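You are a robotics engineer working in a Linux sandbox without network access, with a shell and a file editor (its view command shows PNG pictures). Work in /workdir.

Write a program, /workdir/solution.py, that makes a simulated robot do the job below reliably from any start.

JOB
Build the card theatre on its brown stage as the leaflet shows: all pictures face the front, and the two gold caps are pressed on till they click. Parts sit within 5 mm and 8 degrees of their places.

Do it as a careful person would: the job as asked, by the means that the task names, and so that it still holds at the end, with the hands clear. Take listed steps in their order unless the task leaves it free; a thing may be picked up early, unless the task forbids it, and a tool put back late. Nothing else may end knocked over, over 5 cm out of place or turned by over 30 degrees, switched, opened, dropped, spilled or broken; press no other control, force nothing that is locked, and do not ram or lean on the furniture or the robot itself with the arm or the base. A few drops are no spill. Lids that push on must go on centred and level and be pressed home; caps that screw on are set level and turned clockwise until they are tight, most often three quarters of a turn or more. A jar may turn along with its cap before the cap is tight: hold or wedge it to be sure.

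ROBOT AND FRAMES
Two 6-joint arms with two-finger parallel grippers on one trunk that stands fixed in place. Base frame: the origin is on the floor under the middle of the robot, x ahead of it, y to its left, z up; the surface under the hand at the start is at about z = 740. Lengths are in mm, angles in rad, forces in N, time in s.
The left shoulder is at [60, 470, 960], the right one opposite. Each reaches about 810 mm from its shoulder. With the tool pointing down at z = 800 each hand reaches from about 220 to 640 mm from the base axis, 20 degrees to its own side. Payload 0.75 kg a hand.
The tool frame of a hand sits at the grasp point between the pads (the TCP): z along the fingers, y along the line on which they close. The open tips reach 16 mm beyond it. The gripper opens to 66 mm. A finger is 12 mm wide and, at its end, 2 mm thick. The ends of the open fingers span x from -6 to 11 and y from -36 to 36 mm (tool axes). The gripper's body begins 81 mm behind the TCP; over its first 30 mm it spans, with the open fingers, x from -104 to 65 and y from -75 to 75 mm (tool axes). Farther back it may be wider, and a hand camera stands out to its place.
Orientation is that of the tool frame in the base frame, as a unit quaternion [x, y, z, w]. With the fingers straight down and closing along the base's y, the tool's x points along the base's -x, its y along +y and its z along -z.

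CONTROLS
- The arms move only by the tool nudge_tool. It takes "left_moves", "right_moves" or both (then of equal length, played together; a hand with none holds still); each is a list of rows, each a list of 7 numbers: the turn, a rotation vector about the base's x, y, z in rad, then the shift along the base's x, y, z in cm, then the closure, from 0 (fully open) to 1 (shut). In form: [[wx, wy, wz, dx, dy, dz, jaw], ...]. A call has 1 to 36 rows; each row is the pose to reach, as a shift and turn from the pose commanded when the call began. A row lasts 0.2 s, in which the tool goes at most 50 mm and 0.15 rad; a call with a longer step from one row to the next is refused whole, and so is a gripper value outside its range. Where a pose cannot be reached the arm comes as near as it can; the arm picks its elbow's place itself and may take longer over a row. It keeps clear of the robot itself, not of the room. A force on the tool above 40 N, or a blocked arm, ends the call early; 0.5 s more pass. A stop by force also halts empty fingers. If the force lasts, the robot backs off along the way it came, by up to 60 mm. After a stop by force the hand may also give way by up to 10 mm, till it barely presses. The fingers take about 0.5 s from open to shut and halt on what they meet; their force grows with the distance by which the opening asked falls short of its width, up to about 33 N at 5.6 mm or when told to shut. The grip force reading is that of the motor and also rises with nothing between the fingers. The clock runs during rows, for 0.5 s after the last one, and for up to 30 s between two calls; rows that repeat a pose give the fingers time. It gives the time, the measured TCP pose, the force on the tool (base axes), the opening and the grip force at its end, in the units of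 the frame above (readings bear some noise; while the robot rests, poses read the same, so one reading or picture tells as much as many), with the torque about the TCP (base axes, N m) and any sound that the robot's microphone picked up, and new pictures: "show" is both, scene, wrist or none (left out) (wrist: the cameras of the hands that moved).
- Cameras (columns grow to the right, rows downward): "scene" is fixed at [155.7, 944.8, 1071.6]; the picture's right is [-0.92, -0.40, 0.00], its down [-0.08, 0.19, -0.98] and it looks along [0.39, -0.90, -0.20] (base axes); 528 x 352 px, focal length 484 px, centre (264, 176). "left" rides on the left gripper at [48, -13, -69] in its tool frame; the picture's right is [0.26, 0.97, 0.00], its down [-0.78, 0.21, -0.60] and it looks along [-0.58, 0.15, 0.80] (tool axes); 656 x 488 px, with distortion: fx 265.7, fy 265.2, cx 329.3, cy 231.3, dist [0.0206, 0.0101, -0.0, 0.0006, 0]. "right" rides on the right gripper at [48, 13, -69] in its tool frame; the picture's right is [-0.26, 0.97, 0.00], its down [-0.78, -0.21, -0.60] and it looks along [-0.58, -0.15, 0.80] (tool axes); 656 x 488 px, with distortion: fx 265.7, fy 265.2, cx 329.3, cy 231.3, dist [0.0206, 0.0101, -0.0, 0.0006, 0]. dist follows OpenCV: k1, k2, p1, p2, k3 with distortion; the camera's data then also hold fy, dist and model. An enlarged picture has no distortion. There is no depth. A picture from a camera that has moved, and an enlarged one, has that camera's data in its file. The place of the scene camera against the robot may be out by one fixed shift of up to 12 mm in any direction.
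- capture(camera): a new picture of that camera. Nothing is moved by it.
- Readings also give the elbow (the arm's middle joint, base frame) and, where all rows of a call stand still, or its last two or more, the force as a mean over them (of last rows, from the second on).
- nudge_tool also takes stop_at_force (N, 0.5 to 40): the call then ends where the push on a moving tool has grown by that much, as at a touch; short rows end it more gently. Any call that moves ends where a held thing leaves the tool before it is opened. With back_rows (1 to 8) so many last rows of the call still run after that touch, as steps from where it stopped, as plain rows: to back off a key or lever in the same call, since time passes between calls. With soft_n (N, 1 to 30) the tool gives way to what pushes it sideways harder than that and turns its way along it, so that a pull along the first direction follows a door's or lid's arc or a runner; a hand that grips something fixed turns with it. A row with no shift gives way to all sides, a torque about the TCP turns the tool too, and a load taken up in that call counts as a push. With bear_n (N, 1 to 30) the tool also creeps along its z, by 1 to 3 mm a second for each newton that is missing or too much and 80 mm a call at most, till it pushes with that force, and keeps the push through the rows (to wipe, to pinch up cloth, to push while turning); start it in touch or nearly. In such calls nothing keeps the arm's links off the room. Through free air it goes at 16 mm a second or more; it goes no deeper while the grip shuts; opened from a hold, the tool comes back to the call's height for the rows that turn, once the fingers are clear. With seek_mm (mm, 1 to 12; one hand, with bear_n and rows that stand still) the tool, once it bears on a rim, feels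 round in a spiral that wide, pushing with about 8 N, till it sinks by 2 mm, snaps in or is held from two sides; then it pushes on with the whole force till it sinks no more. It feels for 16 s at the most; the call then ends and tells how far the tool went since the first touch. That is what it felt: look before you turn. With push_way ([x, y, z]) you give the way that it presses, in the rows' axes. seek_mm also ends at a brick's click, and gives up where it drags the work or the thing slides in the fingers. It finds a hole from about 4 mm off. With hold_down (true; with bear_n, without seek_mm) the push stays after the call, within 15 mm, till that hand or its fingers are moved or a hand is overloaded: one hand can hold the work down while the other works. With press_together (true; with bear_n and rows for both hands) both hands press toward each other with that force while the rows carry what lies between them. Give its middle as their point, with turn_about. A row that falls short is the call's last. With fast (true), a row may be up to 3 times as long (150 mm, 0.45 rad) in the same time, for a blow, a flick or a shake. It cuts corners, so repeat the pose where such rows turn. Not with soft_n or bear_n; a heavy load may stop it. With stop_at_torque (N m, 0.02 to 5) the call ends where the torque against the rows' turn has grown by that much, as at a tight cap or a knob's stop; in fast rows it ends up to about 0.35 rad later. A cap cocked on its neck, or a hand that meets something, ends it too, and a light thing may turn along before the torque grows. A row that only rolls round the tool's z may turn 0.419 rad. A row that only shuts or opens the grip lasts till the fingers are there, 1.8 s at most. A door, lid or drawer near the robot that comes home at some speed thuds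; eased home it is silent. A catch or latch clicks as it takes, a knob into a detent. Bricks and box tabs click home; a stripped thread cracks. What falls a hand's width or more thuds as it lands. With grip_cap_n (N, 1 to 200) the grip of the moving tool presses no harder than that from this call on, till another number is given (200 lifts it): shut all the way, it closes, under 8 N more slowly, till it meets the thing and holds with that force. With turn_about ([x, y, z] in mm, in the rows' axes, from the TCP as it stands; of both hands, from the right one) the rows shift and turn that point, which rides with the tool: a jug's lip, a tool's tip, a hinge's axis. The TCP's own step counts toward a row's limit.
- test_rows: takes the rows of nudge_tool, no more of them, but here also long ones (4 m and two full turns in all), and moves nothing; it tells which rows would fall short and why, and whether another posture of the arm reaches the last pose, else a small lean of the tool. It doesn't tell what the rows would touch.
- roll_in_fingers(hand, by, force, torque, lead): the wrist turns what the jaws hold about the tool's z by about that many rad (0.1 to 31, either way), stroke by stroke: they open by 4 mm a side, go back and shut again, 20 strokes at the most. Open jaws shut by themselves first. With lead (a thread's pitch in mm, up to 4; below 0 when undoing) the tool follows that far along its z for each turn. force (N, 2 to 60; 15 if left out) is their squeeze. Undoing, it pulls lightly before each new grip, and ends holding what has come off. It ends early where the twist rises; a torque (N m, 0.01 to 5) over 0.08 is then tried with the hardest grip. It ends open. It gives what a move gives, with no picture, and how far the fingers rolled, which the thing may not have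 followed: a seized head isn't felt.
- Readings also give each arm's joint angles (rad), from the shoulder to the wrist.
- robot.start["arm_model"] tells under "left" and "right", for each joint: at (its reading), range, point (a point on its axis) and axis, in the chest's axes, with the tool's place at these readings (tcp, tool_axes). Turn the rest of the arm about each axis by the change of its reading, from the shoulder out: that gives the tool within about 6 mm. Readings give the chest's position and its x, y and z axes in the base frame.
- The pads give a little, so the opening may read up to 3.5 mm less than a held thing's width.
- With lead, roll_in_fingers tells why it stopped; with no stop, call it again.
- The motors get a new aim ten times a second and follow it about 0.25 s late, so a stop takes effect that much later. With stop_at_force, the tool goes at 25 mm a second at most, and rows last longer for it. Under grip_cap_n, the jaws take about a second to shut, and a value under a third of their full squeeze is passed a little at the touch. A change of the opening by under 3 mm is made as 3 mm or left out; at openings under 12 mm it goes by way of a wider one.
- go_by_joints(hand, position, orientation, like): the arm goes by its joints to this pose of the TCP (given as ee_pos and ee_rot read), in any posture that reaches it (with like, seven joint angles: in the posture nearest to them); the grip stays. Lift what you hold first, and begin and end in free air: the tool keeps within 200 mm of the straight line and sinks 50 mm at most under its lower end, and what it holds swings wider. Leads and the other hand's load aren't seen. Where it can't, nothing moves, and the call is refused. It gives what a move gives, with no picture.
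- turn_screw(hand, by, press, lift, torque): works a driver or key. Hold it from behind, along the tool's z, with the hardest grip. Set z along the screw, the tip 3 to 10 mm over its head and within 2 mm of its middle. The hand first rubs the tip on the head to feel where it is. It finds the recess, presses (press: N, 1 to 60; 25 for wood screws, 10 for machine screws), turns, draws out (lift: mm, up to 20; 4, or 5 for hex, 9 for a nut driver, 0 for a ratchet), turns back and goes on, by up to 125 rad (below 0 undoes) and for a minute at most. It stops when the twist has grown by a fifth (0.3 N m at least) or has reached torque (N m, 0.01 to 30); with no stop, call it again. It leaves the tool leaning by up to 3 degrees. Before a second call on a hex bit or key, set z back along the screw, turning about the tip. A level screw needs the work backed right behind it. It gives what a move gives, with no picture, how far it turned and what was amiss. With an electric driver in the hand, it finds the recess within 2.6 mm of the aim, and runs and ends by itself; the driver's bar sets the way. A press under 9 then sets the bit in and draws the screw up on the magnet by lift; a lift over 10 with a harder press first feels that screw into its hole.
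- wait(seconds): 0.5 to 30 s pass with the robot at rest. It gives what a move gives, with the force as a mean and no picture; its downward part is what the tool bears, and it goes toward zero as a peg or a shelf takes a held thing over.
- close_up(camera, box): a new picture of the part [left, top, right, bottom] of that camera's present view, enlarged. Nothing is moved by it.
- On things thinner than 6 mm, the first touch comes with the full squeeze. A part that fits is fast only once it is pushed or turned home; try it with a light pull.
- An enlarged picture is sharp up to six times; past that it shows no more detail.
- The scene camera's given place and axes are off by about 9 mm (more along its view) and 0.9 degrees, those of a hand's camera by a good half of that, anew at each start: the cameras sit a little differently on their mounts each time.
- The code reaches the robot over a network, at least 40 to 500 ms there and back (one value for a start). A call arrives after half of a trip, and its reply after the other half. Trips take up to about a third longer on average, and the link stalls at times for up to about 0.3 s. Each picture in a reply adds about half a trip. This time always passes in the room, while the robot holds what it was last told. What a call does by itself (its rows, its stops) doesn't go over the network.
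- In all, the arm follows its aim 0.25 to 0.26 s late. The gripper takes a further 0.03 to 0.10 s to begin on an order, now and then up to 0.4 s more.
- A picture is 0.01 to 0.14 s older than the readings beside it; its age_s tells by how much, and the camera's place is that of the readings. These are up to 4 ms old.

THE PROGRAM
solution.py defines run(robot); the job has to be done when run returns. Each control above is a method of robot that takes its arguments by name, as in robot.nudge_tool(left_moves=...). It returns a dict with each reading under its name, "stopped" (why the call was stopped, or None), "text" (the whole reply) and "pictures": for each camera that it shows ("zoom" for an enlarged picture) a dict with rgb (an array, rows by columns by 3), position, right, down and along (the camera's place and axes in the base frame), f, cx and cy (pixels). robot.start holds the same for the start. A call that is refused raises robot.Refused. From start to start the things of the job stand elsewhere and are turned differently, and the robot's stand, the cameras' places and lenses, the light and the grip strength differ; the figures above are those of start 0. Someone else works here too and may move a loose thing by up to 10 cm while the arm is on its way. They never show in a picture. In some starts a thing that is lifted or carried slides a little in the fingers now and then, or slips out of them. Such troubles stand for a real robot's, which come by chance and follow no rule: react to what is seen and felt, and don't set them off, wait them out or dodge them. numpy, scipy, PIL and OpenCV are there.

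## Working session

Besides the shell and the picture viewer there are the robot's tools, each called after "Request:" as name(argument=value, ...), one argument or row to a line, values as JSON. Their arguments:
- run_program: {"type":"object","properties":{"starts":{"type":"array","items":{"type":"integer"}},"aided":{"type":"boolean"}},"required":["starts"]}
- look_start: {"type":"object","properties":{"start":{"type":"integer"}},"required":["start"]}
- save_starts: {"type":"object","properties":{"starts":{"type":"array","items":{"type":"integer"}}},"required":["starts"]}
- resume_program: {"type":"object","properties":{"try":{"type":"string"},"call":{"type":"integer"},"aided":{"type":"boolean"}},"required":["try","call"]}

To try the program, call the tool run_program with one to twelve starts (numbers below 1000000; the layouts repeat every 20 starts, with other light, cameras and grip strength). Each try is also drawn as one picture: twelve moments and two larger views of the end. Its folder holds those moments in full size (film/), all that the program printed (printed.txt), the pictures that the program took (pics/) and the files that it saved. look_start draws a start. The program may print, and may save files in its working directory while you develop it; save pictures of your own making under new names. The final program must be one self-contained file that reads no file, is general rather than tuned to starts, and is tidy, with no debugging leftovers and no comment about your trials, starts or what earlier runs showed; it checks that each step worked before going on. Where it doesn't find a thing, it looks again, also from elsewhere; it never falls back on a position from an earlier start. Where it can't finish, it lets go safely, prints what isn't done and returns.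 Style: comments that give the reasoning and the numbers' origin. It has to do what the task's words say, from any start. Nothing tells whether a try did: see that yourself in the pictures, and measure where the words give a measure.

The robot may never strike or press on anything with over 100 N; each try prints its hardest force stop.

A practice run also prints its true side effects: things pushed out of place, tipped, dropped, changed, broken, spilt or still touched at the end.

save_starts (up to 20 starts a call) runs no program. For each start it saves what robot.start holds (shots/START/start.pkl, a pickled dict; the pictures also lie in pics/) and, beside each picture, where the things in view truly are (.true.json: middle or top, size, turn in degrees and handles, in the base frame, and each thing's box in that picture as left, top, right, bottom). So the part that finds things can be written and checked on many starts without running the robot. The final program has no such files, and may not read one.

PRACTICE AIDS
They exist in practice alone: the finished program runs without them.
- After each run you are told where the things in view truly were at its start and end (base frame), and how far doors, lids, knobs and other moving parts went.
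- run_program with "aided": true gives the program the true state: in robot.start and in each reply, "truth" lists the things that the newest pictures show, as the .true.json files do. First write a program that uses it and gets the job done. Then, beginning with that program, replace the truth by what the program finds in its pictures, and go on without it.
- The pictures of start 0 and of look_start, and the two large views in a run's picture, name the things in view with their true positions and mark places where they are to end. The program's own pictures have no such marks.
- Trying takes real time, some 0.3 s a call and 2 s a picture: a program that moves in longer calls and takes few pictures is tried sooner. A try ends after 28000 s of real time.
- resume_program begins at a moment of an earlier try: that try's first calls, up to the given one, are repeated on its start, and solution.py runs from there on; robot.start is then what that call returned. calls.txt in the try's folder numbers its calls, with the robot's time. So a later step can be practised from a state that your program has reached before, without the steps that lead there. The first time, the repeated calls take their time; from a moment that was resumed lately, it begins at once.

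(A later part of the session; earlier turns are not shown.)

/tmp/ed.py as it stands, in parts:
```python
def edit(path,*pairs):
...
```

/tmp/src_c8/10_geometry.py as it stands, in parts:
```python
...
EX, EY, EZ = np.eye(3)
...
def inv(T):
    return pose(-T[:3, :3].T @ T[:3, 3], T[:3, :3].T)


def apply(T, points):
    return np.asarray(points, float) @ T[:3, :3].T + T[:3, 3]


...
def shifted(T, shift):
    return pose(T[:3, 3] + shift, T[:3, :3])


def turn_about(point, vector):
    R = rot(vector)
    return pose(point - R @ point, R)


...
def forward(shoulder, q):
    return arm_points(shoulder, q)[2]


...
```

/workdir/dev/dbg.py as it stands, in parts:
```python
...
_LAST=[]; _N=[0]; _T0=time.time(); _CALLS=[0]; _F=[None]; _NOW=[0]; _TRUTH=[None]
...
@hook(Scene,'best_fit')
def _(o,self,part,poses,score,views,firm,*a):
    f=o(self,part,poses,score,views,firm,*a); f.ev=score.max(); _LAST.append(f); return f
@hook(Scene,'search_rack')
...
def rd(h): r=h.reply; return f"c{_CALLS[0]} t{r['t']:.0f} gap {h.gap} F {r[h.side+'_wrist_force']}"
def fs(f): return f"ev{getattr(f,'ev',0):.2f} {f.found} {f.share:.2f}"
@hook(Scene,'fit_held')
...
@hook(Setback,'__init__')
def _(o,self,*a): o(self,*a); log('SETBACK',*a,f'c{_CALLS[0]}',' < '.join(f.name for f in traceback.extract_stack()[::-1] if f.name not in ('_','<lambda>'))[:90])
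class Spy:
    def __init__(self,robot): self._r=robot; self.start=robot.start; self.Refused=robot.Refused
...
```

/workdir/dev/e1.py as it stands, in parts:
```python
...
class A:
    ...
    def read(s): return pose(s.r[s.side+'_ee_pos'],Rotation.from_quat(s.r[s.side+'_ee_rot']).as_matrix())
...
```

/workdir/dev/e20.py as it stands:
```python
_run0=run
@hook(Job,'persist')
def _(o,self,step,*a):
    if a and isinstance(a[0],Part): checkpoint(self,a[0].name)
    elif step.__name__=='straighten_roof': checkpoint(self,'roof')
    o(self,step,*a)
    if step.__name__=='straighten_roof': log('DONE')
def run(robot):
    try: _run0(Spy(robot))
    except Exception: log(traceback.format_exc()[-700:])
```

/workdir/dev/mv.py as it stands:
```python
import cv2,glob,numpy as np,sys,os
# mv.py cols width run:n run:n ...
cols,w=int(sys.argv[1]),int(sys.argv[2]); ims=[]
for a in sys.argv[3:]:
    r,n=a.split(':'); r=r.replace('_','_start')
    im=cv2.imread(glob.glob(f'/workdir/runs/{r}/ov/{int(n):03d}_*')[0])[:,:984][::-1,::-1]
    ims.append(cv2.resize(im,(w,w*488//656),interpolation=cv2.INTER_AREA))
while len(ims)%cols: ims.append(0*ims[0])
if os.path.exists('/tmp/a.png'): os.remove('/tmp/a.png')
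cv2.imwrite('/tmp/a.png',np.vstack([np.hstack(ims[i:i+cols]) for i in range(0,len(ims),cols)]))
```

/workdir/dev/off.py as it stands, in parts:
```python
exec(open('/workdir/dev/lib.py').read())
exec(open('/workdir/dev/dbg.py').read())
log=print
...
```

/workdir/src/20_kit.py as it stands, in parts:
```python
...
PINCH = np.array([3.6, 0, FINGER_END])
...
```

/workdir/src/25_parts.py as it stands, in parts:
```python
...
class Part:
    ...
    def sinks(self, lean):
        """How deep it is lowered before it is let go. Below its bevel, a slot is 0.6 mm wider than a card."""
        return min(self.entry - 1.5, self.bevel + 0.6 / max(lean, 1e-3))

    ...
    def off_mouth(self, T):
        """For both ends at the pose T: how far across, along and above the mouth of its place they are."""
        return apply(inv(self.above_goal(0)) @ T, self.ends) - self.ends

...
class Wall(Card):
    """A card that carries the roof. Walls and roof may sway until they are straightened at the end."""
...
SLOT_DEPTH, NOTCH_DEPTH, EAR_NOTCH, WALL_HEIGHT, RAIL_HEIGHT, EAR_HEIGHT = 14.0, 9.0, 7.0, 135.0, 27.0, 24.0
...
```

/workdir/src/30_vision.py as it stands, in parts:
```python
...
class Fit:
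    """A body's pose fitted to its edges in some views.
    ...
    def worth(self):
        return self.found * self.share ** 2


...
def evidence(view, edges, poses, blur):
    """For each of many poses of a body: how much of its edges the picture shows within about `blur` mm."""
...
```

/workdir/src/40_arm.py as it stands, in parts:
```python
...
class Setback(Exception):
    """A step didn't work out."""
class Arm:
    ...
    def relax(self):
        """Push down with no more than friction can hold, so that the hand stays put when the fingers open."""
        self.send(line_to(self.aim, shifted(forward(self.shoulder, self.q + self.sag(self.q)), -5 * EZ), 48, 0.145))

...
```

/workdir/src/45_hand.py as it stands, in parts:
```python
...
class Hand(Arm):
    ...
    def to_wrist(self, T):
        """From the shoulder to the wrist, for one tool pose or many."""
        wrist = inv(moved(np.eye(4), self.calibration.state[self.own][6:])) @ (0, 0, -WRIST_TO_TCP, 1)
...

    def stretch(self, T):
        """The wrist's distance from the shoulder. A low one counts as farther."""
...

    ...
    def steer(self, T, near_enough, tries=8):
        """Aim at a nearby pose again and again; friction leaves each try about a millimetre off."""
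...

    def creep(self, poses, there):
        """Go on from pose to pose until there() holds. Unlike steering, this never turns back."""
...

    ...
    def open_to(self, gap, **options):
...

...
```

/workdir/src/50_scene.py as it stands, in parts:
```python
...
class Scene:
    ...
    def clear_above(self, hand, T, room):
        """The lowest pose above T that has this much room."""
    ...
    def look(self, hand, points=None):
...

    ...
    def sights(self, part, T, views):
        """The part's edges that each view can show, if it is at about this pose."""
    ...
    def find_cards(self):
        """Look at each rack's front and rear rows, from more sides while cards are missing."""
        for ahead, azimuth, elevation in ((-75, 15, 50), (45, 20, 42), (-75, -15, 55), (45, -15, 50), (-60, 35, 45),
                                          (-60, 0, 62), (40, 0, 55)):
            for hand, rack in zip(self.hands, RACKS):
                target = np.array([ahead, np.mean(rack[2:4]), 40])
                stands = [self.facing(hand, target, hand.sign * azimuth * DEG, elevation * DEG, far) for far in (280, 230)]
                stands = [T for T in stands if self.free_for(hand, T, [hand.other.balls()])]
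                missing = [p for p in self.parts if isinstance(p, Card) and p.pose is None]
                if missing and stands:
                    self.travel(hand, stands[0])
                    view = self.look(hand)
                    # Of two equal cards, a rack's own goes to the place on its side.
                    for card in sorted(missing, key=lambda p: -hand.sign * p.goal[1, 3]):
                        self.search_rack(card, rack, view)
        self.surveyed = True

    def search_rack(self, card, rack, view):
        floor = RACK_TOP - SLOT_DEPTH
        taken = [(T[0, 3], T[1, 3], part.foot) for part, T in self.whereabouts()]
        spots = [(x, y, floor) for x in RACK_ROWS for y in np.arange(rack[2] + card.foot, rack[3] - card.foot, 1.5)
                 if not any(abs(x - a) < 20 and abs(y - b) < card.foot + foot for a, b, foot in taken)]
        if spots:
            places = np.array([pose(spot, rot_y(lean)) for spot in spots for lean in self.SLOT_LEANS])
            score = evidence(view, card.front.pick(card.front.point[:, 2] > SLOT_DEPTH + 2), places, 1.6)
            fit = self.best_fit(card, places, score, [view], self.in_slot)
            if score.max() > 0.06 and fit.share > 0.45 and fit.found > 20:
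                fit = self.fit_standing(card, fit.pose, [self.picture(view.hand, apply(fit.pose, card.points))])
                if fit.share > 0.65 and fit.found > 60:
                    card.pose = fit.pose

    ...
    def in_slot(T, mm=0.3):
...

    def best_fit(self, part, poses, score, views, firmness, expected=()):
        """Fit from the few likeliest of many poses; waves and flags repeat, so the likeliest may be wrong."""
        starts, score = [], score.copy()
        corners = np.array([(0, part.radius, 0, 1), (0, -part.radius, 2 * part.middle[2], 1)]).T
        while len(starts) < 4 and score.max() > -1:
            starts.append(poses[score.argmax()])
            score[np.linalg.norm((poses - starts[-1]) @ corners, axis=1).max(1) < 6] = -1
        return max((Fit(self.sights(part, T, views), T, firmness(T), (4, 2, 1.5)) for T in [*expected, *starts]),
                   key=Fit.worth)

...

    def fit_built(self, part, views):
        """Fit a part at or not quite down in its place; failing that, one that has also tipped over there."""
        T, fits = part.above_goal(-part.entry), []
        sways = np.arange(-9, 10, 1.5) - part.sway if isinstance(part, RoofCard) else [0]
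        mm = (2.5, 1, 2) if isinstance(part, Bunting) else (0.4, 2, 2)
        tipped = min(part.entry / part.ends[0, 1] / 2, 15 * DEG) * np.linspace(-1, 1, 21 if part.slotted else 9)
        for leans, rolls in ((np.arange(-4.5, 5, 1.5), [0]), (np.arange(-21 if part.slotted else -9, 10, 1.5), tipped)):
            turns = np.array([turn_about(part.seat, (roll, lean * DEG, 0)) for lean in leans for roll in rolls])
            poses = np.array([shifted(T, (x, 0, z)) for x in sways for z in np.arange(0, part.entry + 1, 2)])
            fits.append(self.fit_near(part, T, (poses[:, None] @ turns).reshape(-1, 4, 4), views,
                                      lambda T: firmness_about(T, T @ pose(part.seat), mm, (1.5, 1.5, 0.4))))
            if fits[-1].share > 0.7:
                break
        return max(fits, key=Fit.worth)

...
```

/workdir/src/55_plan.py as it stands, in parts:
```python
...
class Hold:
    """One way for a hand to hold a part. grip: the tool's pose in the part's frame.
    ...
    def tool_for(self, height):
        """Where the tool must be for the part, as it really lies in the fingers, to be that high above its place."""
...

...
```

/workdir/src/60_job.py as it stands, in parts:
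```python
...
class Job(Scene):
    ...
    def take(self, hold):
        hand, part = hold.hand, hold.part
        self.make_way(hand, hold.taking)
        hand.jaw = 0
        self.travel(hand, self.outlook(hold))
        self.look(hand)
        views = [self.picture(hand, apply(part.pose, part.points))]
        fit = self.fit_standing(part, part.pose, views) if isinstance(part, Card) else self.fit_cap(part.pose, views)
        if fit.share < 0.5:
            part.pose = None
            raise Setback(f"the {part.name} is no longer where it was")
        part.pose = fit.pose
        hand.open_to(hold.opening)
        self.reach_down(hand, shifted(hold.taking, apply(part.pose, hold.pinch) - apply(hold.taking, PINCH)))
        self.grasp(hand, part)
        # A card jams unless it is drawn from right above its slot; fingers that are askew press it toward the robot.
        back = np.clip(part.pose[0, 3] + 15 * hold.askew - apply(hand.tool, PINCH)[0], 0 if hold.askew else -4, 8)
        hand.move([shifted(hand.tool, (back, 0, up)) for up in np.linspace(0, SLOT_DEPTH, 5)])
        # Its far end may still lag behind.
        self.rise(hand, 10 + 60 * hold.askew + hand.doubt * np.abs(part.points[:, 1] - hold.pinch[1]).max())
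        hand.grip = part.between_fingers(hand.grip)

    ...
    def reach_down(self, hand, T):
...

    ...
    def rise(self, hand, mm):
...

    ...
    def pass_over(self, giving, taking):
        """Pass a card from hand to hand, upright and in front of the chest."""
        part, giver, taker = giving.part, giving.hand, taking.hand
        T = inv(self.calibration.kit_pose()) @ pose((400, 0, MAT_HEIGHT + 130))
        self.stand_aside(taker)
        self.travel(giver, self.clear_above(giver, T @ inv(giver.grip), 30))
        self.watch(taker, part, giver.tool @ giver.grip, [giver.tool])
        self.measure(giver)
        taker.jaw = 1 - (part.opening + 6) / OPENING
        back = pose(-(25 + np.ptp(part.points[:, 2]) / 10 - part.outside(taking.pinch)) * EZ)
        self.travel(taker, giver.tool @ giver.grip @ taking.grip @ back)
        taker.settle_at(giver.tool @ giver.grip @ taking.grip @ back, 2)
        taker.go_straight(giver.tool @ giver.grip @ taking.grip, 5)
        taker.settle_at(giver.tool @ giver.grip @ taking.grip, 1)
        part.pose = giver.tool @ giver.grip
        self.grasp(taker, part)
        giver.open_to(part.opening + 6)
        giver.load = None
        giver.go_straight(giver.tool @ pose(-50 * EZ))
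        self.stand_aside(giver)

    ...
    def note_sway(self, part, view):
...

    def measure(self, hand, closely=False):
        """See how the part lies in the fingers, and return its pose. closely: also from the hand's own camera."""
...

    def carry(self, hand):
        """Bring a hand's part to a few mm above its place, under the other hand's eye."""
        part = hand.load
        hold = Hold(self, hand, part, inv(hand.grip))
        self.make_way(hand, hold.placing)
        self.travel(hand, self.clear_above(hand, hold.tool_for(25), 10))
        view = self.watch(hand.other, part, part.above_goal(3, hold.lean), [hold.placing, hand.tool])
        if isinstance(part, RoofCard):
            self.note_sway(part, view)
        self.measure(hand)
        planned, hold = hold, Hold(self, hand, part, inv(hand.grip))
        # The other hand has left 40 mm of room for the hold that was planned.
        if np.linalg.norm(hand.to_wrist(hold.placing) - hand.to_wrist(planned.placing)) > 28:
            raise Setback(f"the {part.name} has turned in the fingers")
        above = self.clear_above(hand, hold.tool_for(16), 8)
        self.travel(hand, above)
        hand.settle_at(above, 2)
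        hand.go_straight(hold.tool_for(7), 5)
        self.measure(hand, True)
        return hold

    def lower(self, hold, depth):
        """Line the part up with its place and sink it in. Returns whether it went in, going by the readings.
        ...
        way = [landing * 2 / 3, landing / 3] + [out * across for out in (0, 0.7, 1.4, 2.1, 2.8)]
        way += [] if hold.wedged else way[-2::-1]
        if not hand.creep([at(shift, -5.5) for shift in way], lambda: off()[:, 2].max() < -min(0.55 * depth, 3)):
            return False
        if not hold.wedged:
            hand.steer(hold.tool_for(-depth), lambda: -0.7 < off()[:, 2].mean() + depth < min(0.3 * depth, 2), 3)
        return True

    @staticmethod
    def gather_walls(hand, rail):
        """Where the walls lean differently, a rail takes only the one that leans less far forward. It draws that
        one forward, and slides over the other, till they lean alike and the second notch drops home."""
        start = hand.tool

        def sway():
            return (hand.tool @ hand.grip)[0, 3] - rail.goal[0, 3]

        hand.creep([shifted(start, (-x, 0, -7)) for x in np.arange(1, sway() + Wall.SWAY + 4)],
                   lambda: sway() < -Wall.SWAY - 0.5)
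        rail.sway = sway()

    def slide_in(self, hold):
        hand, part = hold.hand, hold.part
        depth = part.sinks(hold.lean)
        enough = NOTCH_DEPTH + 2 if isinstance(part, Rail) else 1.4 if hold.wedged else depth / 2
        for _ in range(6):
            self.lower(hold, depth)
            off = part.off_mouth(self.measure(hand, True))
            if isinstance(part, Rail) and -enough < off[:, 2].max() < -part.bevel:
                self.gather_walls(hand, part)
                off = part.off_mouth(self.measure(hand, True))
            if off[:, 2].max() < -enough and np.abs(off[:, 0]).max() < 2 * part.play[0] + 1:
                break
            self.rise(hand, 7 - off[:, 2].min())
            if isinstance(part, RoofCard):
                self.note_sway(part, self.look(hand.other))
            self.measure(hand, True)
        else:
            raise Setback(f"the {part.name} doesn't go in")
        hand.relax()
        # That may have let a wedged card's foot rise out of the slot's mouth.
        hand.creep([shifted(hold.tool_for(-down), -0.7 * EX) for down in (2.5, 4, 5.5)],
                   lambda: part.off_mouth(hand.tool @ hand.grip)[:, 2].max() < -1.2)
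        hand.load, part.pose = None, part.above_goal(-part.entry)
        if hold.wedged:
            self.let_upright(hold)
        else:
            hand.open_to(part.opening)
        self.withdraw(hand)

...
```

```bash
cd /workdir && python3 - <<'E'
exec(open('/workdir/dev/ed.py').read())
edit('src/50_scene.py',
("""                    # Of two equal cards, a rack's own goes to the place on its side.
                    for card in sorted(missing, key=lambda p: -hand.sign * p.goal[1, 3]):
""","""                    # The low roof cards are half hidden by the others. Of two twins, a rack holds that of its side.
                    for card in sorted(missing, key=lambda p: (isinstance(p, RoofCard), -hand.sign * p.goal[1, 3])):
"""),
("""            fit = self.best_fit(card, places, score, [view], self.in_slot)
""","""            fit = self.best_fit(card, self.likeliest(card, places, score), [view], self.in_slot)
"""),
(("    def best_fit(self","    def fit_built(self"),'''    @staticmethod
    def likeliest(part, poses, score):
        """A few of many poses that score high and lie apart; waves, flags and notches repeat, so one won't do."""
        some, score = [], score.copy()
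        corners = np.array([(0, part.radius, 0, 1), (0, -part.radius, 2 * part.middle[2], 1)]).T
        while len(some) < 4 and score.max() > -1:
            some.append(poses[score.argmax()])
            score[np.linalg.norm((poses - some[-1]) @ corners, axis=1).max(1) < 6] = -1
        return some

    def best_fit(self, part, starts, views, firmness):
        return max((Fit(self.sights(part, T, views), T, firmness(T), (4, 2, 1.5)) for T in starts), key=Fit.worth)

    def fit_near(self, part, T, poses, views, firmness, blur=1.4):
        """Fit a part that is at T or at one of many poses round it."""
        _, _, edges = self.sights(part, T, views[:1])[0]
        poses = np.array(poses)
        score = evidence(views[0], edges, poses, blur) if len(edges.point) else np.zeros(len(poses))
        return self.best_fit(part, [T] + self.likeliest(part, poses, score), views, firmness)

    def fit_standing(self, card, T, views):
        """Fit a card in its slot. Failing that, look along the slot, and allow for a camera that is some mm out."""
        poses = [T @ turn_about(6 * EZ, lean * EY) for lean in self.SLOT_LEANS + np.arctan2(T[2, 0], T[2, 2])]
        fit = self.best_fit(card, poses, views, self.in_slot)
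        for shifts in (np.outer(np.arange(-60, 61, 1.5), EY), np.mgrid[-4:5:2, -6:7:2, -4:5:2].reshape(3, -1).T):
            if fit.share < 0.8 and not card.built:
                others = [shifted(P, shift) for P in poses for shift in shifts]
                other = self.fit_near(card, T, others, views, lambda P: self.in_slot(P, 1.5))
                fit = other if other.worth() > 1.2 * fit.worth() else fit
        return fit

'''),
)
edit('src/60_job.py',
("""        part.pose = fit.pose
        hand.open_to(hold.opening)
        self.reach_down(hand, shifted(hold.taking, apply(part.pose, hold.pinch) - apply(hold.taking, PINCH)))
""","""        part.pose, shift = fit.pose, apply(fit.pose, hold.pinch) - apply(hold.taking, PINCH)
        if np.linalg.norm(shift) > 18:
            raise Setback(f"the {part.name} stands farther aside than it seemed")
        hand.open_to(hold.opening)
        self.reach_down(hand, shifted(hold.taking, shift))
"""),
("""        self.measure(giver)
""","""        self.review(giving)
"""),
("""    def carry(self, hand):
""",'''    def review(self, planned, closely=False):
        """Measure a hold in free air. The other hand has left 40 mm of room for the one that was planned."""
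        hand = planned.hand
        self.measure(hand, closely)
        hold = Hold(self, hand, planned.part, inv(hand.grip))
        shift = np.linalg.norm(hand.to_wrist(hold.placing) - hand.to_wrist(planned.placing))
        if shift > 28 or hand.stretch(planned.placing) < hand.UTMOST + 2 < hand.stretch(hold.placing):
            raise Setback(f"the {planned.part.name} has shifted in the fingers")
        return hold

    def carry(self, hand):
'''),
(("""        self.measure(hand)
        planned, hold""","        above = self.clear_above(hand, hold.tool_for(16), 8)"),"""        hold = self.review(hold)
"""),
("""        self.measure(hand, True)
        return hold
""","""        return self.review(hold, True)
"""),
(("    @staticmethod\n    def gather_walls","        hand.relax()"),'''    @staticmethod
    def gather_walls(hold, depth):
        """Where the walls lean differently, a rail takes only the one that leans less far forward. It draws that
        one forward, and slides over the other, till they lean alike. Then it is set level, and drops home."""
        hand, rail, start = hold.hand, hold.part, hold.hand.tool

        def sway():
            return (hand.tool @ hand.grip)[0, 3] - rail.goal[0, 3]

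        hand.creep([shifted(start, (-x, 0, -7)) for x in np.arange(1, sway() + Wall.SWAY + 4)],
                   lambda: sway() < -Wall.SWAY - 0.5)
        rail.sway = max(sway(), -Wall.SWAY)
        hand.steer(hold.tool_for(-depth), lambda: rail.off_mouth(hand.tool @ hand.grip)[:, 2].max() < 3 - depth, 3)

    def slide_in(self, hold):
        hand, part = hold.hand, hold.part
        for _ in range(6):
            depth = part.sinks(hold.lean)
            enough = NOTCH_DEPTH + 2 if isinstance(part, Rail) else 1.4 if hold.wedged else depth / 2
            self.lower(hold, depth)
            off = part.off_mouth(self.measure(hand, True))
            if isinstance(part, Rail) and -enough < off[:, 2].max() < -part.bevel:
                self.gather_walls(hold, depth)
                off = part.off_mouth(self.measure(hand, True))
            if off[:, 2].max() < -enough and np.abs(off[:, 0]).max() < 2 * part.play[0] + 1:
                break
            self.rise(hand, 7 - off[:, 2].min())
            if isinstance(part, RoofCard):
                self.note_sway(part, self.look(hand.other))
            hold = self.review(hold, True)
        else:
            raise Setback(f"the {part.name} doesn't go in")
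'''),
)
edit('dev/dbg.py',("""def _(o,self,part,poses,score,views,firm,*a):
    f=o(self,part,poses,score,views,firm,*a); f.ev=score.max(); _LAST.append(f); return f""","""def _(o,self,*a):
    f=o(self,*a); f.ev=0; _LAST.append(f); return f"""),("""f"ev{getattr(f,'ev',0):.2f} {f.found}""","""f"{f.found}"""))
E
dev/build.sh dev/dbg.py dev/trace.py dev/e20.py
```

```text
2207 solution.py
```

Request:
run_program(
  starts=[41,46,47,49,50,55,57,52],
)

```text
start 41: the program ran to its end; ended at 1269 s after 814 calls; force stops 0; side effects: none; picture: runs/048_start41/film.png
truly, at the start (base frame, mm): blue waves card middle [340.0, 202.0, 775.0], turned -90.0 degrees; teal waves card middle [340.0, -327.0, 779.0], turned -90.0 degrees; duck figure middle [340.0, 89.0, 790.0], turned -90.0 degrees; frog figure middle [340.0, -407.0, 787.0], turned -90.0 degrees; boat figure middle [340.0, -467.0, 797.0], turned -90.0 degrees; reeds card middle [395.0, 97.0, 800.0], turned -90.0 degrees; reeds card middle [395.0, -327.0, 800.0], turned -90.0 degrees; blossom tree middle [393.0, 197.0, 808.0], turned -90.0 degrees; autumn tree middle [393.0, -427.0, 808.0], turned -90.0 degrees; backdrop middle [558.0, 157.0, 827.0], turned -90.0 degrees; curtain arch middle [563.0, -387.0, 827.0], turned -90.0 degrees; roof rail middle [450.0, 157.0, 773.0], turned -90.0 degrees; roof rail middle [450.0, -387.0, 773.0], turned -90.0 degrees; purple bunting card middle [505.0, 157.0, 779.0], turned -90.0 degrees; cream bunting card middle [505.0, -387.0, 779.0], turned -90.0 degrees; footlight cap middle [309.0, -85.0, 765.0], turned -170.0 degrees
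truly, at the end (base frame, mm): blue waves card middle [439.0, -116.0, 776.0], turned -90.0 degrees; teal waves card middle [502.0, -114.0, 780.0], turned -90.0 degrees; duck figure middle [460.0, -95.0, 791.0], turned -90.0 degrees; frog figure middle [460.0, -145.0, 788.0], turned -90.0 degrees; boat figure middle [521.0, -122.0, 798.0], turned -90.0 degrees; reeds card middle [481.0, -57.0, 801.0], turned -90.0 degrees; reeds card middle [481.0, -173.0, 801.0], turned -90.0 degrees; blossom tree middle [523.0, -65.0, 809.0], turned -90.0 degrees; autumn tree middle [525.0, -172.0, 809.0], turned -90.0 degrees; backdrop middle [544.0, -115.0, 828.0], turned -90.0 degrees; curtain arch middle [418.0, -115.0, 828.0], turned -90.0 degrees; roof rail middle [480.0, -36.0, 891.0], turned 0.0 degrees; roof rail middle [481.0, -193.0, 891.0], turned 180.0 degrees; purple bunting card middle [502.0, -117.0, 892.0], turned -90.0 degrees; cream bunting card middle [460.0, -114.0, 892.0], turned -90.0 degrees; footlight cap middle [391.0, -80.0, 776.0], turned -165.0 degrees
The theatre is built.

start 46: the program ran to its end; ended at 1115 s after 737 calls; force stops 0; side effects: none; picture: runs/048_start46/film.png
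truly, at the start (base frame, mm): blue waves card middle [390.0, 302.0, 775.0], turned -90.0 degrees; teal waves card middle [390.0, -227.0, 779.0], turned -90.0 degrees; duck figure middle [390.0, 189.0, 790.0], turned -90.0 degrees; frog figure middle [390.0, -307.0, 787.0], turned -90.0 degrees; boat figure middle [390.0, -367.0, 797.0], turned -90.0 degrees; reeds card middle [445.0, 197.0, 800.0], turned -90.0 degrees; reeds card middle [445.0, -227.0, 800.0], turned -90.0 degrees; blossom tree middle [443.0, 297.0, 808.0], turned -90.0 degrees; autumn tree middle [443.0, -327.0, 808.0], turned -90.0 degrees; backdrop middle [608.0, 257.0, 827.0], turned -90.0 degrees; curtain arch middle [613.0, -287.0, 827.0], turned -90.0 degrees; roof rail middle [500.0, 257.0, 773.0], turned -90.0 degrees; roof rail middle [500.0, -287.0, 773.0], turned -90.0 degrees; purple bunting card middle [555.0, 257.0, 779.0], turned -90.0 degrees; cream bunting card middle [555.0, -287.0, 779.0], turned -90.0 degrees; footlight cap middle [375.0, 69.0, 765.0], turned -90.0 degrees
truly, at the end (base frame, mm): blue waves card middle [489.0, -15.0, 776.0], turned -90.0 degrees; teal waves card middle [552.0, -14.0, 780.0], turned -90.0 degrees; duck figure middle [510.0, 5.0, 791.0], turned -90.0 degrees; frog figure middle [510.0, -45.0, 788.0], turned -90.0 degrees; boat figure middle [573.0, -22.0, 798.0], turned -90.0 degrees; reeds card middle [531.0, 43.0, 801.0], turned -90.0 degrees; reeds card middle [530.0, -72.0, 801.0], turned -90.0 degrees; blossom tree middle [573.0, 36.0, 809.0], turned -90.0 degrees; autumn tree middle [572.0, -72.0, 809.0], turned -91.0 degrees; backdrop middle [593.0, -15.0, 828.0], turned -90.0 degrees; curtain arch middle [468.0, -14.0, 828.0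], turned -90.0 degrees; roof rail middle [531.0, 64.0, 891.0], turned -1.0 degrees; roof rail middle [530.0, -92.0, 891.0], turned 179.0 degrees; purple bunting card middle [551.0, -15.0, 892.0], turned -90.0 degrees; cream bunting card middle [509.0, -14.0, 892.0], turned -90.0 degrees; footlight cap middle [441.0, 21.0, 776.0], turned -90.0 degrees
Trying again: the left cap is no longer where it was
The theatre is built.

start 47: the program ran to its end; ended at 578 s after 459 calls; force stops 0; side effects: th wave front is still touched; picture: runs/048_start47/film.png
truly, at the start (base frame, mm): blue waves card middle [340.0, 252.0, 775.0], turned -90.0 degrees; teal waves card middle [340.0, -277.0, 779.0], turned -90.0 degrees; duck figure middle [340.0, 140.0, 790.0], turned -90.0 degrees; frog figure middle [340.0, -357.0, 787.0], turned -90.0 degrees; boat figure middle [340.0, -417.0, 797.0], turned -90.0 degrees; reeds card middle [395.0, 147.0, 800.0], turned -90.0 degrees; reeds card middle [395.0, -277.0, 800.0], turned -90.0 degrees; blossom tree middle [393.0, 247.0, 808.0], turned -90.0 degrees; autumn tree middle [394.0, -377.0, 808.0], turned -90.0 degrees; backdrop middle [558.0, 207.0, 827.0], turned -90.0 degrees; curtain arch middle [563.0, -337.0, 827.0], turned -90.0 degrees; roof rail middle [450.0, 207.0, 773.0], turned -90.0 degrees; roof rail middle [450.0, -337.0, 773.0], turned -90.0 degrees; purple bunting card middle [505.0, 207.0, 779.0], turned -90.0 degrees; cream bunting card middle [505.0, -337.0, 779.0], turned -90.0 degrees; footlight cap middle [321.0, -25.0, 765.0], turned -21.0 degrees
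truly, at the end (base frame, mm): blue waves card middle [353.0, -60.0, 775.0], turned -92.0 degrees; teal waves card middle [340.0, -277.0, 779.0], turned -90.0 degrees; duck figure middle [340.0, 140.0, 790.0], turned -90.0 degrees; frog figure middle [340.0, -357.0, 787.0], turned -90.0 degrees; boat figure middle [340.0, -417.0, 797.0], turned -90.0 degrees; reeds card middle [395.0, 147.0, 800.0], turned -90.0 degrees; reeds card middle [395.0, -277.0, 800.0], turned -90.0 degrees; blossom tree middle [393.0, 247.0, 808.0], turned -90.0 degrees; autumn tree middle [394.0, -377.0, 808.0], turned -90.0 degrees; backdrop middle [558.0, 207.0, 827.0], turned -90.0 degrees; curtain arch middle [563.0, -337.0, 827.0], turned -90.0 degrees; roof rail middle [450.0, 207.0, 773.0], turned -90.0 degrees; roof rail middle [450.0, -337.0, 773.0], turned -90.0 degrees; purple bunting card middle [505.0, 207.0, 779.0], turned -90.0 degrees; cream bunting card middle [505.0, -337.0, 779.0], turned -90.0 degrees; footlight cap middle [391.0, -29.0, 776.0], turned -18.0 degrees
Trying again: the right cap is no longer where it was
Trying again: the left cap doesn't click
Trying again: the blue waves is no longer where it was
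Trying again: the blue waves isn't to be seen in the fingers
Trying again: the blue waves isn't to be seen in the fingers
Trying again: the blue waves isn't to be seen in the fingers
Stopped, because the blue waves isn't to be seen in the fingers. Not done: blue waves, teal waves, boat, frog, duck, left reeds, right reeds, autumn tree, blossom tree, backdrop, arch, right rail, left rail, purple bunting, cream bunting.
Trying again: the left arm was stopped
Trying again: the left arm was stopped
Trying again: the left arm was stopped
Trying again: the left arm was stopped
The left hand isn't clear of the work: the left arm was stopped.

start 49: the program ran to its end; ended at 1486 s after 813 calls; force stops 0; side effects: none; picture: runs/048_start49/film.png
truly, at the start (base frame, mm): blue waves card middle [290.0, 252.0, 775.0], turned -90.0 degrees; teal waves card middle [290.0, -277.0, 779.0], turned -90.0 degrees; duck figure middle [290.0, 139.0, 790.0], turned -90.0 degrees; frog figure middle [290.0, -357.0, 787.0], turned -90.0 degrees; boat figure middle [290.0, -417.0, 797.0], turned -90.0 degrees; reeds card middle [345.0, 147.0, 800.0], turned -90.0 degrees; reeds card middle [345.0, -277.0, 800.0], turned -90.0 degrees; blossom tree middle [343.0, 247.0, 808.0], turned -90.0 degrees; autumn tree middle [343.0, -377.0, 808.0], turned -90.0 degrees; backdrop middle [508.0, 207.0, 827.0], turned -90.0 degrees; curtain arch middle [513.0, -337.0, 827.0], turned -90.0 degrees; roof rail middle [400.0, 207.0, 773.0], turned -90.0 degrees; roof rail middle [400.0, -337.0, 773.0], turned -90.0 degrees; purple bunting card middle [455.0, 207.0, 779.0], turned -90.0 degrees; cream bunting card middle [455.0, -337.0, 779.0], turned -90.0 degrees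; footlight cap middle [275.0, -149.0, 765.0], turned -90.0 degrees
truly, at the end (base frame, mm): blue waves card middle [389.0, -65.0, 776.0], turned -90.0 degrees; teal waves card middle [452.0, -64.0, 780.0], turned -90.0 degrees; duck figure middle [410.0, -45.0, 791.0], turned -90.0 degrees; frog figure middle [410.0, -94.0, 788.0], turned -90.0 degrees; boat figure middle [473.0, -72.0, 798.0], turned -91.0 degrees; reeds card middle [431.0, -6.0, 801.0], turned -90.0 degrees; reeds card middle [431.0, -122.0, 801.0], turned -90.0 degrees; blossom tree middle [473.0, -15.0, 809.0], turned -90.0 degrees; autumn tree middle [474.0, -122.0, 809.0], turned -90.0 degrees; backdrop middle [494.0, -64.0, 828.0], turned -90.0 degrees; curtain arch middle [368.0, -65.0, 828.0], turned -90.0 degrees; roof rail middle [431.0, 13.0, 891.0], turned 0.0 degrees; roof rail middle [431.0, -142.0, 891.0], turned -180.0 degrees; purple bunting card middle [452.0, -65.0, 892.0], turned -90.0 degrees; cream bunting card middle [410.0, -63.0, 892.0], turned -90.0 degrees; footlight cap middle [341.0, -29.0, 776.0], turned -38.0 degrees
Trying again: the right rail has shifted in the fingers
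The theatre is built.

start 50: the program ran to its end; ended at 1063 s after 764 calls; force stops 0; side effects: none; picture: runs/048_start50/film.png
truly, at the start (base frame, mm): blue waves card middle [390.0, 402.0, 775.0], turned -90.0 degrees; teal waves card middle [390.0, -127.0, 779.0], turned -90.0 degrees; duck figure middle [390.0, 289.0, 790.0], turned -90.0 degrees; frog figure middle [390.0, -207.0, 787.0], turned -90.0 degrees; boat figure middle [390.0, -267.0, 797.0], turned -90.0 degrees; reeds card middle [445.0, 297.0, 800.0], turned -90.0 degrees; reeds card middle [445.0, -127.0, 800.0], turned -90.0 degrees; blossom tree middle [443.0, 397.0, 808.0], turned -90.0 degrees; autumn tree middle [443.0, -227.0, 808.0], turned -90.0 degrees; backdrop middle [608.0, 357.0, 827.0], turned -90.0 degrees; curtain arch middle [613.0, -187.0, 827.0], turned -90.0 degrees; roof rail middle [500.0, 357.0, 773.0], turned -90.0 degrees; roof rail middle [500.0, -187.0, 773.0], turned -90.0 degrees; purple bunting card middle [555.0, 357.0, 779.0], turned -90.0 degrees; cream bunting card middle [555.0, -187.0, 779.0], turned -90.0 degrees; footlight cap middle [375.0, 169.0, 765.0], turned -90.0 degrees
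truly, at the end (base frame, mm): blue waves card middle [489.0, 84.0, 776.0], turned -90.0 degrees; teal waves card middle [552.0, 84.0, 780.0], turned -90.0 degrees; duck figure middle [510.0, 103.0, 791.0], turned -90.0 degrees; frog figure middle [510.0, 55.0, 788.0], turned -90.0 degrees; boat figure middle [573.0, 77.0, 798.0], turned -90.0 degrees; reeds card middle [531.0, 143.0, 801.0], turned -90.0 degrees; reeds card middle [531.0, 26.0, 801.0], turned -90.0 degrees; blossom tree middle [574.0, 135.0, 809.0], turned -90.0 degrees; autumn tree middle [571.0, 26.0, 809.0], turned -90.0 degrees; backdrop middle [593.0, 84.0, 828.0], turned -90.0 degrees; curtain arch middle [468.0, 83.0, 828.0], turned -90.0 degrees; roof rail middle [530.0, 161.0, 891.0], turned 0.0 degrees; roof rail middle [531.0, 6.0, 891.0], turned -180.0 degrees; purple bunting card middle [551.0, 84.0, 892.0], turned -90.0 degrees; cream bunting card middle [509.0, 84.0, 892.0], turned -90.0 degrees; footlight cap middle [441.0, 119.0, 776.0], turned -90.0 degrees
The theatre is built.

start 55: the program ran to its end; ended at 1270 s after 790 calls; force stops 1, the hardest at 40 N; side effects: none; picture: runs/048_start55/film.png
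truly, at the start (base frame, mm): blue waves card middle [440.0, 352.0, 775.0], turned -90.0 degrees; teal waves card middle [440.0, -177.0, 779.0], turned -90.0 degrees; duck figure middle [440.0, 239.0, 790.0], turned -90.0 degrees; frog figure middle [440.0, -257.0, 787.0], turned -90.0 degrees; boat figure middle [440.0, -317.0, 797.0], turned -90.0 degrees; reeds card middle [495.0, 247.0, 800.0], turned -90.0 degrees; reeds card middle [495.0, -177.0, 800.0], turned -90.0 degrees; blossom tree middle [493.0, 347.0, 808.0], turned -90.0 degrees; autumn tree middle [493.0, -277.0, 808.0], turned -90.0 degrees; backdrop middle [658.0, 307.0, 827.0], turned -90.0 degrees; curtain arch middle [663.0, -237.0, 827.0], turned -90.0 degrees; roof rail middle [550.0, 307.0, 773.0], turned -90.0 degrees; roof rail middle [550.0, -237.0, 773.0], turned -90.0 degrees; purple bunting card middle [605.0, 307.0, 779.0], turned -90.0 degrees; cream bunting card middle [605.0, -237.0, 779.0], turned -90.0 degrees; footlight cap middle [425.0, 119.0, 765.0], turned -90.0 degrees
truly, at the end (base frame, mm): blue waves card middle [538.0, 35.0, 776.0], turned -90.0 degrees; teal waves card middle [601.0, 34.0, 780.0], turned -90.0 degrees; duck figure middle [559.0, 54.0, 791.0], turned -91.0 degrees; frog figure middle [559.0, 5.0, 788.0], turned -90.0 degrees; boat figure middle [622.0, 27.0, 798.0], turned -90.0 degrees; reeds card middle [580.0, 93.0, 801.0], turned -90.0 degrees; reeds card middle [578.0, -22.0, 801.0], turned -90.0 degrees; blossom tree middle [622.0, 84.0, 809.0], turned -90.0 degrees; autumn tree middle [619.0, -23.0, 809.0], turned -90.0 degrees; backdrop middle [643.0, 35.0, 828.0], turned -90.0 degrees; curtain arch middle [517.0, 36.0, 828.0], turned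 -90.0 degrees; roof rail middle [580.0, 113.0, 891.0], turned 0.0 degrees; roof rail middle [579.0, -42.0, 891.0], turned 180.0 degrees; purple bunting card middle [601.0, 35.0, 892.0], turned -90.0 degrees; cream bunting card middle [559.0, 35.0, 892.0], turned -90.0 degrees; footlight cap middle [490.0, 71.0, 776.0], turned -90.0 degrees
Trying again: the left cap is no longer where it was
Trying again: the left arm was stopped
Trying again: the teal waves has shifted in the fingers
The theatre is built.

start 57: the program ran to its end; ended at 1105 s after 733 calls; force stops 0; side effects: none; picture: runs/048_start57/film.png
truly, at the start (base frame, mm): blue waves card middle [340.0, 352.0, 775.0], turned -90.0 degrees; teal waves card middle [340.0, -177.0, 779.0], turned -90.0 degrees; duck figure middle [340.0, 239.0, 790.0], turned -90.0 degrees; frog figure middle [340.0, -257.0, 787.0], turned -90.0 degrees; boat figure middle [340.0, -317.0, 797.0], turned -90.0 degrees; reeds card middle [395.0, 247.0, 800.0], turned -90.0 degrees; reeds card middle [395.0, -177.0, 800.0], turned -90.0 degrees; blossom tree middle [393.0, 347.0, 808.0], turned -90.0 degrees; autumn tree middle [393.0, -277.0, 808.0], turned -90.0 degrees; backdrop middle [558.0, 307.0, 827.0], turned -90.0 degrees; curtain arch middle [563.0, -237.0, 827.0], turned -90.0 degrees; roof rail middle [450.0, 307.0, 773.0], turned -90.0 degrees; roof rail middle [450.0, -237.0, 773.0], turned -90.0 degrees; purple bunting card middle [505.0, 307.0, 779.0], turned -90.0 degrees; cream bunting card middle [505.0, -237.0, 779.0], turned -90.0 degrees; footlight cap middle [308.0, 139.0, 765.0], turned 68.0 degrees
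truly, at the end (base frame, mm): blue waves card middle [439.0, 34.0, 776.0], turned -90.0 degrees; teal waves card middle [502.0, 35.0, 780.0], turned -90.0 degrees; duck figure middle [460.0, 54.0, 791.0], turned -90.0 degrees; frog figure middle [460.0, 5.0, 788.0], turned -90.0 degrees; boat figure middle [523.0, 27.0, 798.0], turned -90.0 degrees; reeds card middle [483.0, -23.0, 801.0], turned -90.0 degrees; blossom tree middle [523.0, 85.0, 809.0], turned -90.0 degrees; autumn tree middle [521.0, -23.0, 809.0], turned -90.0 degrees; backdrop middle [544.0, 34.0, 828.0], turned -90.0 degrees; curtain arch middle [418.0, 34.0, 828.0], turned -90.0 degrees; roof rail middle [481.0, 112.0, 891.0], turned 0.0 degrees; roof rail middle [481.0, -43.0, 891.0], turned -180.0 degrees; purple bunting card middle [502.0, 34.0, 892.0], turned -90.0 degrees; cream bunting card middle [460.0, 35.0, 892.0], turned -90.0 degrees
Trying again: the arch isn't to be seen in the fingers
The theatre is built.

start 52: the program ran to its end; ended at 1231 s after 857 calls; force stops 4, the hardest at 40 N; side effects: none; picture: runs/048_start52/film.png
truly, at the start (base frame, mm): blue waves card middle [490.0, 352.0, 775.0], turned -90.0 degrees; teal waves card middle [490.0, -177.0, 779.0], turned -90.0 degrees; duck figure middle [490.0, 240.0, 790.0], turned -90.0 degrees; frog figure middle [490.0, -257.0, 787.0], turned -90.0 degrees; boat figure middle [490.0, -317.0, 797.0], turned -90.0 degrees; reeds card middle [545.0, 247.0, 800.0], turned -90.0 degrees; reeds card middle [545.0, -177.0, 800.0], turned -90.0 degrees; blossom tree middle [543.0, 347.0, 808.0], turned -90.0 degrees; autumn tree middle [544.0, -277.0, 808.0], turned -90.0 degrees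; backdrop middle [708.0, 307.0, 827.0], turned -90.0 degrees; curtain arch middle [713.0, -237.0, 827.0], turned -90.0 degrees; roof rail middle [600.0, 307.0, 773.0], turned -90.0 degrees; roof rail middle [600.0, -237.0, 773.0], turned -90.0 degrees; purple bunting card middle [655.0, 307.0, 779.0], turned -90.0 degrees; cream bunting card middle [655.0, -237.0, 779.0], turned -90.0 degrees; footlight cap middle [460.0, 75.0, 765.0], turned -153.0 degrees
truly, at the end (base frame, mm): blue waves card middle [588.0, 36.0, 776.0], turned -90.0 degrees; teal waves card middle [651.0, 36.0, 780.0], turned -90.0 degrees; duck figure middle [609.0, 55.0, 791.0], turned -90.0 degrees; frog figure middle [609.0, 6.0, 788.0], turned -90.0 degrees; boat figure middle [672.0, 28.0, 798.0], turned -90.0 degrees; reeds card middle [630.0, 94.0, 801.0], turned -90.0 degrees; reeds card middle [628.0, -22.0, 801.0], turned -90.0 degrees; blossom tree middle [672.0, 86.0, 809.0], turned -90.0 degrees; autumn tree middle [670.0, -22.0, 809.0], turned -90.0 degrees; backdrop middle [693.0, 36.0, 828.0], turned -90.0 degrees; curtain arch middle [567.0, 36.0, 828.0], turned -90.0 degrees; roof rail middle [630.0, 114.0, 891.0], turned 0.0 degrees; roof rail middle [630.0, -42.0, 891.0], turned 180.0 degrees; purple bunting card middle [651.0, 35.0, 892.0], turned -90.0 degrees; cream bunting card middle [609.0, 37.0, 892.0], turned -90.0 degrees; footlight cap middle [540.0, 71.0, 776.0], turned -155.0 degrees
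Trying again: the backdrop has shifted in the fingers
Trying again: the right arm was stopped
Trying again: the right arm was stopped
Trying again: the arch has shifted in the fingers
Trying again: the right rail has shifted in the fingers
The theatre is built.
```

```bash
cd /workdir; grep -E "loc|==|SETB|stand|held|rack" runs/048_start47/log.txt | sed -E 's/  */ /g; s/\[ /[/g' | grep -vE "loc r|stand.*(frog|boat|teal|autumn|arch|cream|right)|rack" | cut -c1-130 | head -70
```

```text
 loc l OK f266 n13 563 0.57 [8.7 -27. 5.5 3. -0.4 -0.1] #1
 loc l FAIL f266 n13 314 0.38 [0. 0. 0. 0. 0. 0.] #2
 stand left reeds #3 347 0.89 [-8.1 1.7 10.2 0.9 -1.9 -0.4]
 stand blossom tree #4 232 0.88 [-5.2 -4.2 10.7 0.4 -4.6 0.1]
 stand duck #5 75 0.54 [-6. 1. 5.6 0.1 3.8 -0. ]
 loc l FAIL f266 n13 175 0.35 [0. 0. 0. 0. 0. 0.] #14
 stand left rail #15 79 0.53 [0.6 0.3 0.2 0. -3.2 -0.1]
 stand purple bunting #16 225 0.56 [1.2 1.1 0.8 0.2 -4.4 -0.4]
 loc l OK f266 n13 468 0.63 [5.6 2.1 -2.4 0.4 0.1 1.2] #17
 stand duck #18 110 0.87 [0.4 1. 2.4 0.5 -1.6 -0.2]
 loc l OK f266 n1 728 0.74 [2. 2.1 -3.1 -0.1 0.1 0.7] 
 stand backdrop #19 532 0.80 [0.1 0. 0.1 0.1 -0.7 0.1]
 stand left rail #20 134 0.92 [0.2 -0.9 0. 0.1 -1.3 -0. ]
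 stand purple bunting #21 338 0.88 [-0.1 -0. 0.2 -0.1 -1.2 -0.2]
 loc l FAIL f266 n13 193 0.43 [0. 0. 0. 0. 0. 0.] #22
 loc l OK f266 n13 569 0.68 [3. -0.5 -0.6 -0.3 -0.4 -0.1] #23
 stand blue waves #24 152 0.89 [0.4 0.5 0.2 0.1 -2. -0.1]
== right cap r t0 (0,5) a0 L0 c62 t76 real110
SETBACK the right cap is no longer where it was c66 take < fetch < build < persist < run < run < <module> < _run_code < _run_modul
== right cap r t4 (0,5) a0 L0 c77 t91 real122
== left cap r t0 (0,5) a0 L0 c111 t130 real160
SETBACK the left cap doesn't click c150 press_on < build < persist < run < run < <module> < _run_code < _run_module_as_main
== left cap r t8 (0,5) a0 L0 c161 t189 real218
== blue waves l t32 (1,22) a0 L0 c188 t222 real257
 loc l FAIL f266 n13 136 0.25 [0. 0. 0. 0. 0. 0.] #39
 stand blue waves #40 68 0.38 [-4.5 -1.2 2.2 -0.3 -1.1 0.2]
SETBACK the blue waves is no longer where it was c192 take < fetch < build < persist < run < run < <module> < _run_code < _run_mod
 loc l OK f266 n1 532 0.71 [1. 1.9 -1.5 0. 0.5 -0.2] 
 stand blue waves #41 143 0.79 [-1.1 -1.3 4.8 0.3 -3.7 -0.1]
== blue waves l t40 (-1,23) a0 L0 c204 t245 real279
 loc l FAIL f266 n13 150 0.26 [0. 0. 0. 0. 0. 0.] #42
 stand blue waves #43 112 0.59 [-4.4 7.8 4.7 -1.3 -2.2 0.8]
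 held #44 112 0.44 chg [-3.4 0.1 10.5 -0.2 0.5 0.2] off [-1.4 -10.2 18.8 -2.2 -10.2 18.3] rot [0.3 -0.3 -0.5] c225 t290 gap 1.3 F 
SETBACK the blue waves isn't to be seen in the fingers c225 measure < review < carry < build < persist < run < run < <module> < _r
== blue waves l t39 (-1,23) a0 L0 c232 t297 real320
 held #45 106 0.55 chg [-13.7 0.1 14.7 0. 0.5 -0. ] off [3. -21.4 28.4 3.4 -21.4 27.9] rot [0.3 -0.3 0.3] c239 t304 gap 1.3 F [-2.
 loc l FAIL f266 n13 166 0.19 [0. 0. 0. 0. 0. 0.] #46
 held #47 111 0.54 chg [4.2 -0.2 -6.3 0.2 -0.3 -0.1] off [0.1 6.3 10.8 0. 6.3 11.5] rot [-0.5 0. -0. ] c244 t308 gap 1.3 F [-7.7, 
 loc l FAIL f266 n13 136 0.15 [0. 0. 0. 0. 0. 0.] #48
 held #49 124 0.62 chg [2. 0.2 -0.4 -0.7 1.6 0.1] off [5.1 -3.4 9.8 6.4 -3.3 9.6] rot [0.1 -1.4 0.7] c271 t337 gap 1.6 F [5.0, -2.
 loc l FAIL f266 n13 161 0.18 [0. 0. 0. 0. 0. 0.] #50
 held #51 121 0.60 chg [-0.5 0.1 -0.3 -0.3 0.1 0.2] off [4.7 -3.9 10.2 5.7 -3.9 10.2] rot [0. -1.6 0.6] c275 t341 gap 1.6 F [-6.6,
 loc l FAIL f266 n13 168 0.19 [0. 0. 0. 0. 0. 0.] #52
 held #53 104 0.50 chg [-7.4 -0.1 5. 0.5 2. -0.1] off [5.2 -13.4 12.1 5.8 -13.4 11.5] rot [0.4 -0.5 0.3] c302 t369 gap 1.6 F [7.9,
SETBACK the blue waves isn't to be seen in the fingers c302 measure < slide_in < build < persist < run < run < <module> < _run_cod
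== blue waves l t41 (11,24) a0 L0 c309 t378 real417
 held #54 109 0.50 chg [-6.5 -0.1 8.1 1.1 1.5 -0.3] off [-1.7 -8.9 24.5 -2.7 -8.8 21.8] rot [1.6 1.1 -0.6] c316 t384 gap 1.3 F [4.
 loc l FAIL f266 n13 146 0.16 [0. 0. 0. 0. 0. 0.] #55
 held #56 107 0.49 chg [-0.6 -0.1 -0.9 -0.2 0.7 -0.2] off [0.5 -0.2 10.6 1.6 -0.2 10.4] rot [0.1 -0.2 0.6] c321 t388 gap 1.3 F [2.
SETBACK the blue waves isn't to be seen in the fingers c321 measure < review < carry < build < persist < run < run < <module> < _r
== blue waves l t43 (21,25) a0 L0 c328 t396 real441
 held #57 105 0.51 chg [9.6 -0. -7.4 -0.2 0.3 0.3] off [1.3 10.4 25.3 0.9 10.4 25. ] rot [0.2 -0.6 -0.2] c335 t403 gap 1.3 F [2.8,
 loc l FAIL f266 n13 156 0.18 [0. 0. 0. 0. 0. 0.] #58
 held #59 103 0.52 chg [-0.3 0. -2.3 -0.1 0.1 0.1] off [0.2 0.1 9.9 0.3 0.1 10.2] rot [-0.2 -0.2 0. ] c340 t407 gap 1.3 F [0.3, -1
 loc l FAIL f266 n13 133 0.15 [0. 0. 0. 0. 0. 0.] #60
 held #61 125 0.62 chg [1.1 0.3 0.7 -1. 2.5 0.3] off [4.1 -4.4 9.3 5.8 -4.4 7.9] rot [0.8 -1.7 1. ] c367 t436 gap 1.6 F [2.9, -1.4
 loc l FAIL f266 n13 171 0.19 [0. 0. 0. 0. 0. 0.] #62
 held #63 120 0.60 chg [-0.1 0. 0.2 -0.4 0.5 -0.4] off [3.2 -4.9 9.8 5.5 -4.9 8. ] rot [1.1 -1.7 1.4] c371 t439 gap 1.6 F [-3.1, 2
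 loc l FAIL f266 n13 141 0.15 [0. 0. 0. 0. 0. 0.] #64
 held #65 106 0.50 chg [-5.8 -0.4 5.5 1.5 2.6 -0.3] off [3.2 -12.1 10.9 2.8 -12.1 9. ] rot [1.1 0.4 -0.2] c398 t468 gap 1.6 F [7.9
SETBACK the blue waves isn't to be seen in the fingers c398 measure < slide_in < build < persist < run < run < <module> < _run_cod
SETBACK the left arm was stopped c412 move < go_straight < reach_down < lay_down < persist < finish < run < run < <module> < _ru
SETBACK the left arm was stopped c423 move < go_straight < reach_down < lay_down < persist < finish < run < run < <module> < _ru
SETBACK the left arm was stopped c434 move < go_straight < reach_down < lay_down < persist < finish < run < run < <module> < _ru
SETBACK the left arm was stopped c445 move < go_straight < reach_down < lay_down < persist < finish < run < run < <module> < _ru
SETBACK the left arm was stopped c458 move < go_straight < reach_down < lay_down < persist < finish < run < run < <module> < _ru
```

```bash
cd /workdir && python3 dev/mv.py 2 900 048_47:1 048_47:2 048_47:23 048_47:39
```

```text
(no output)
```

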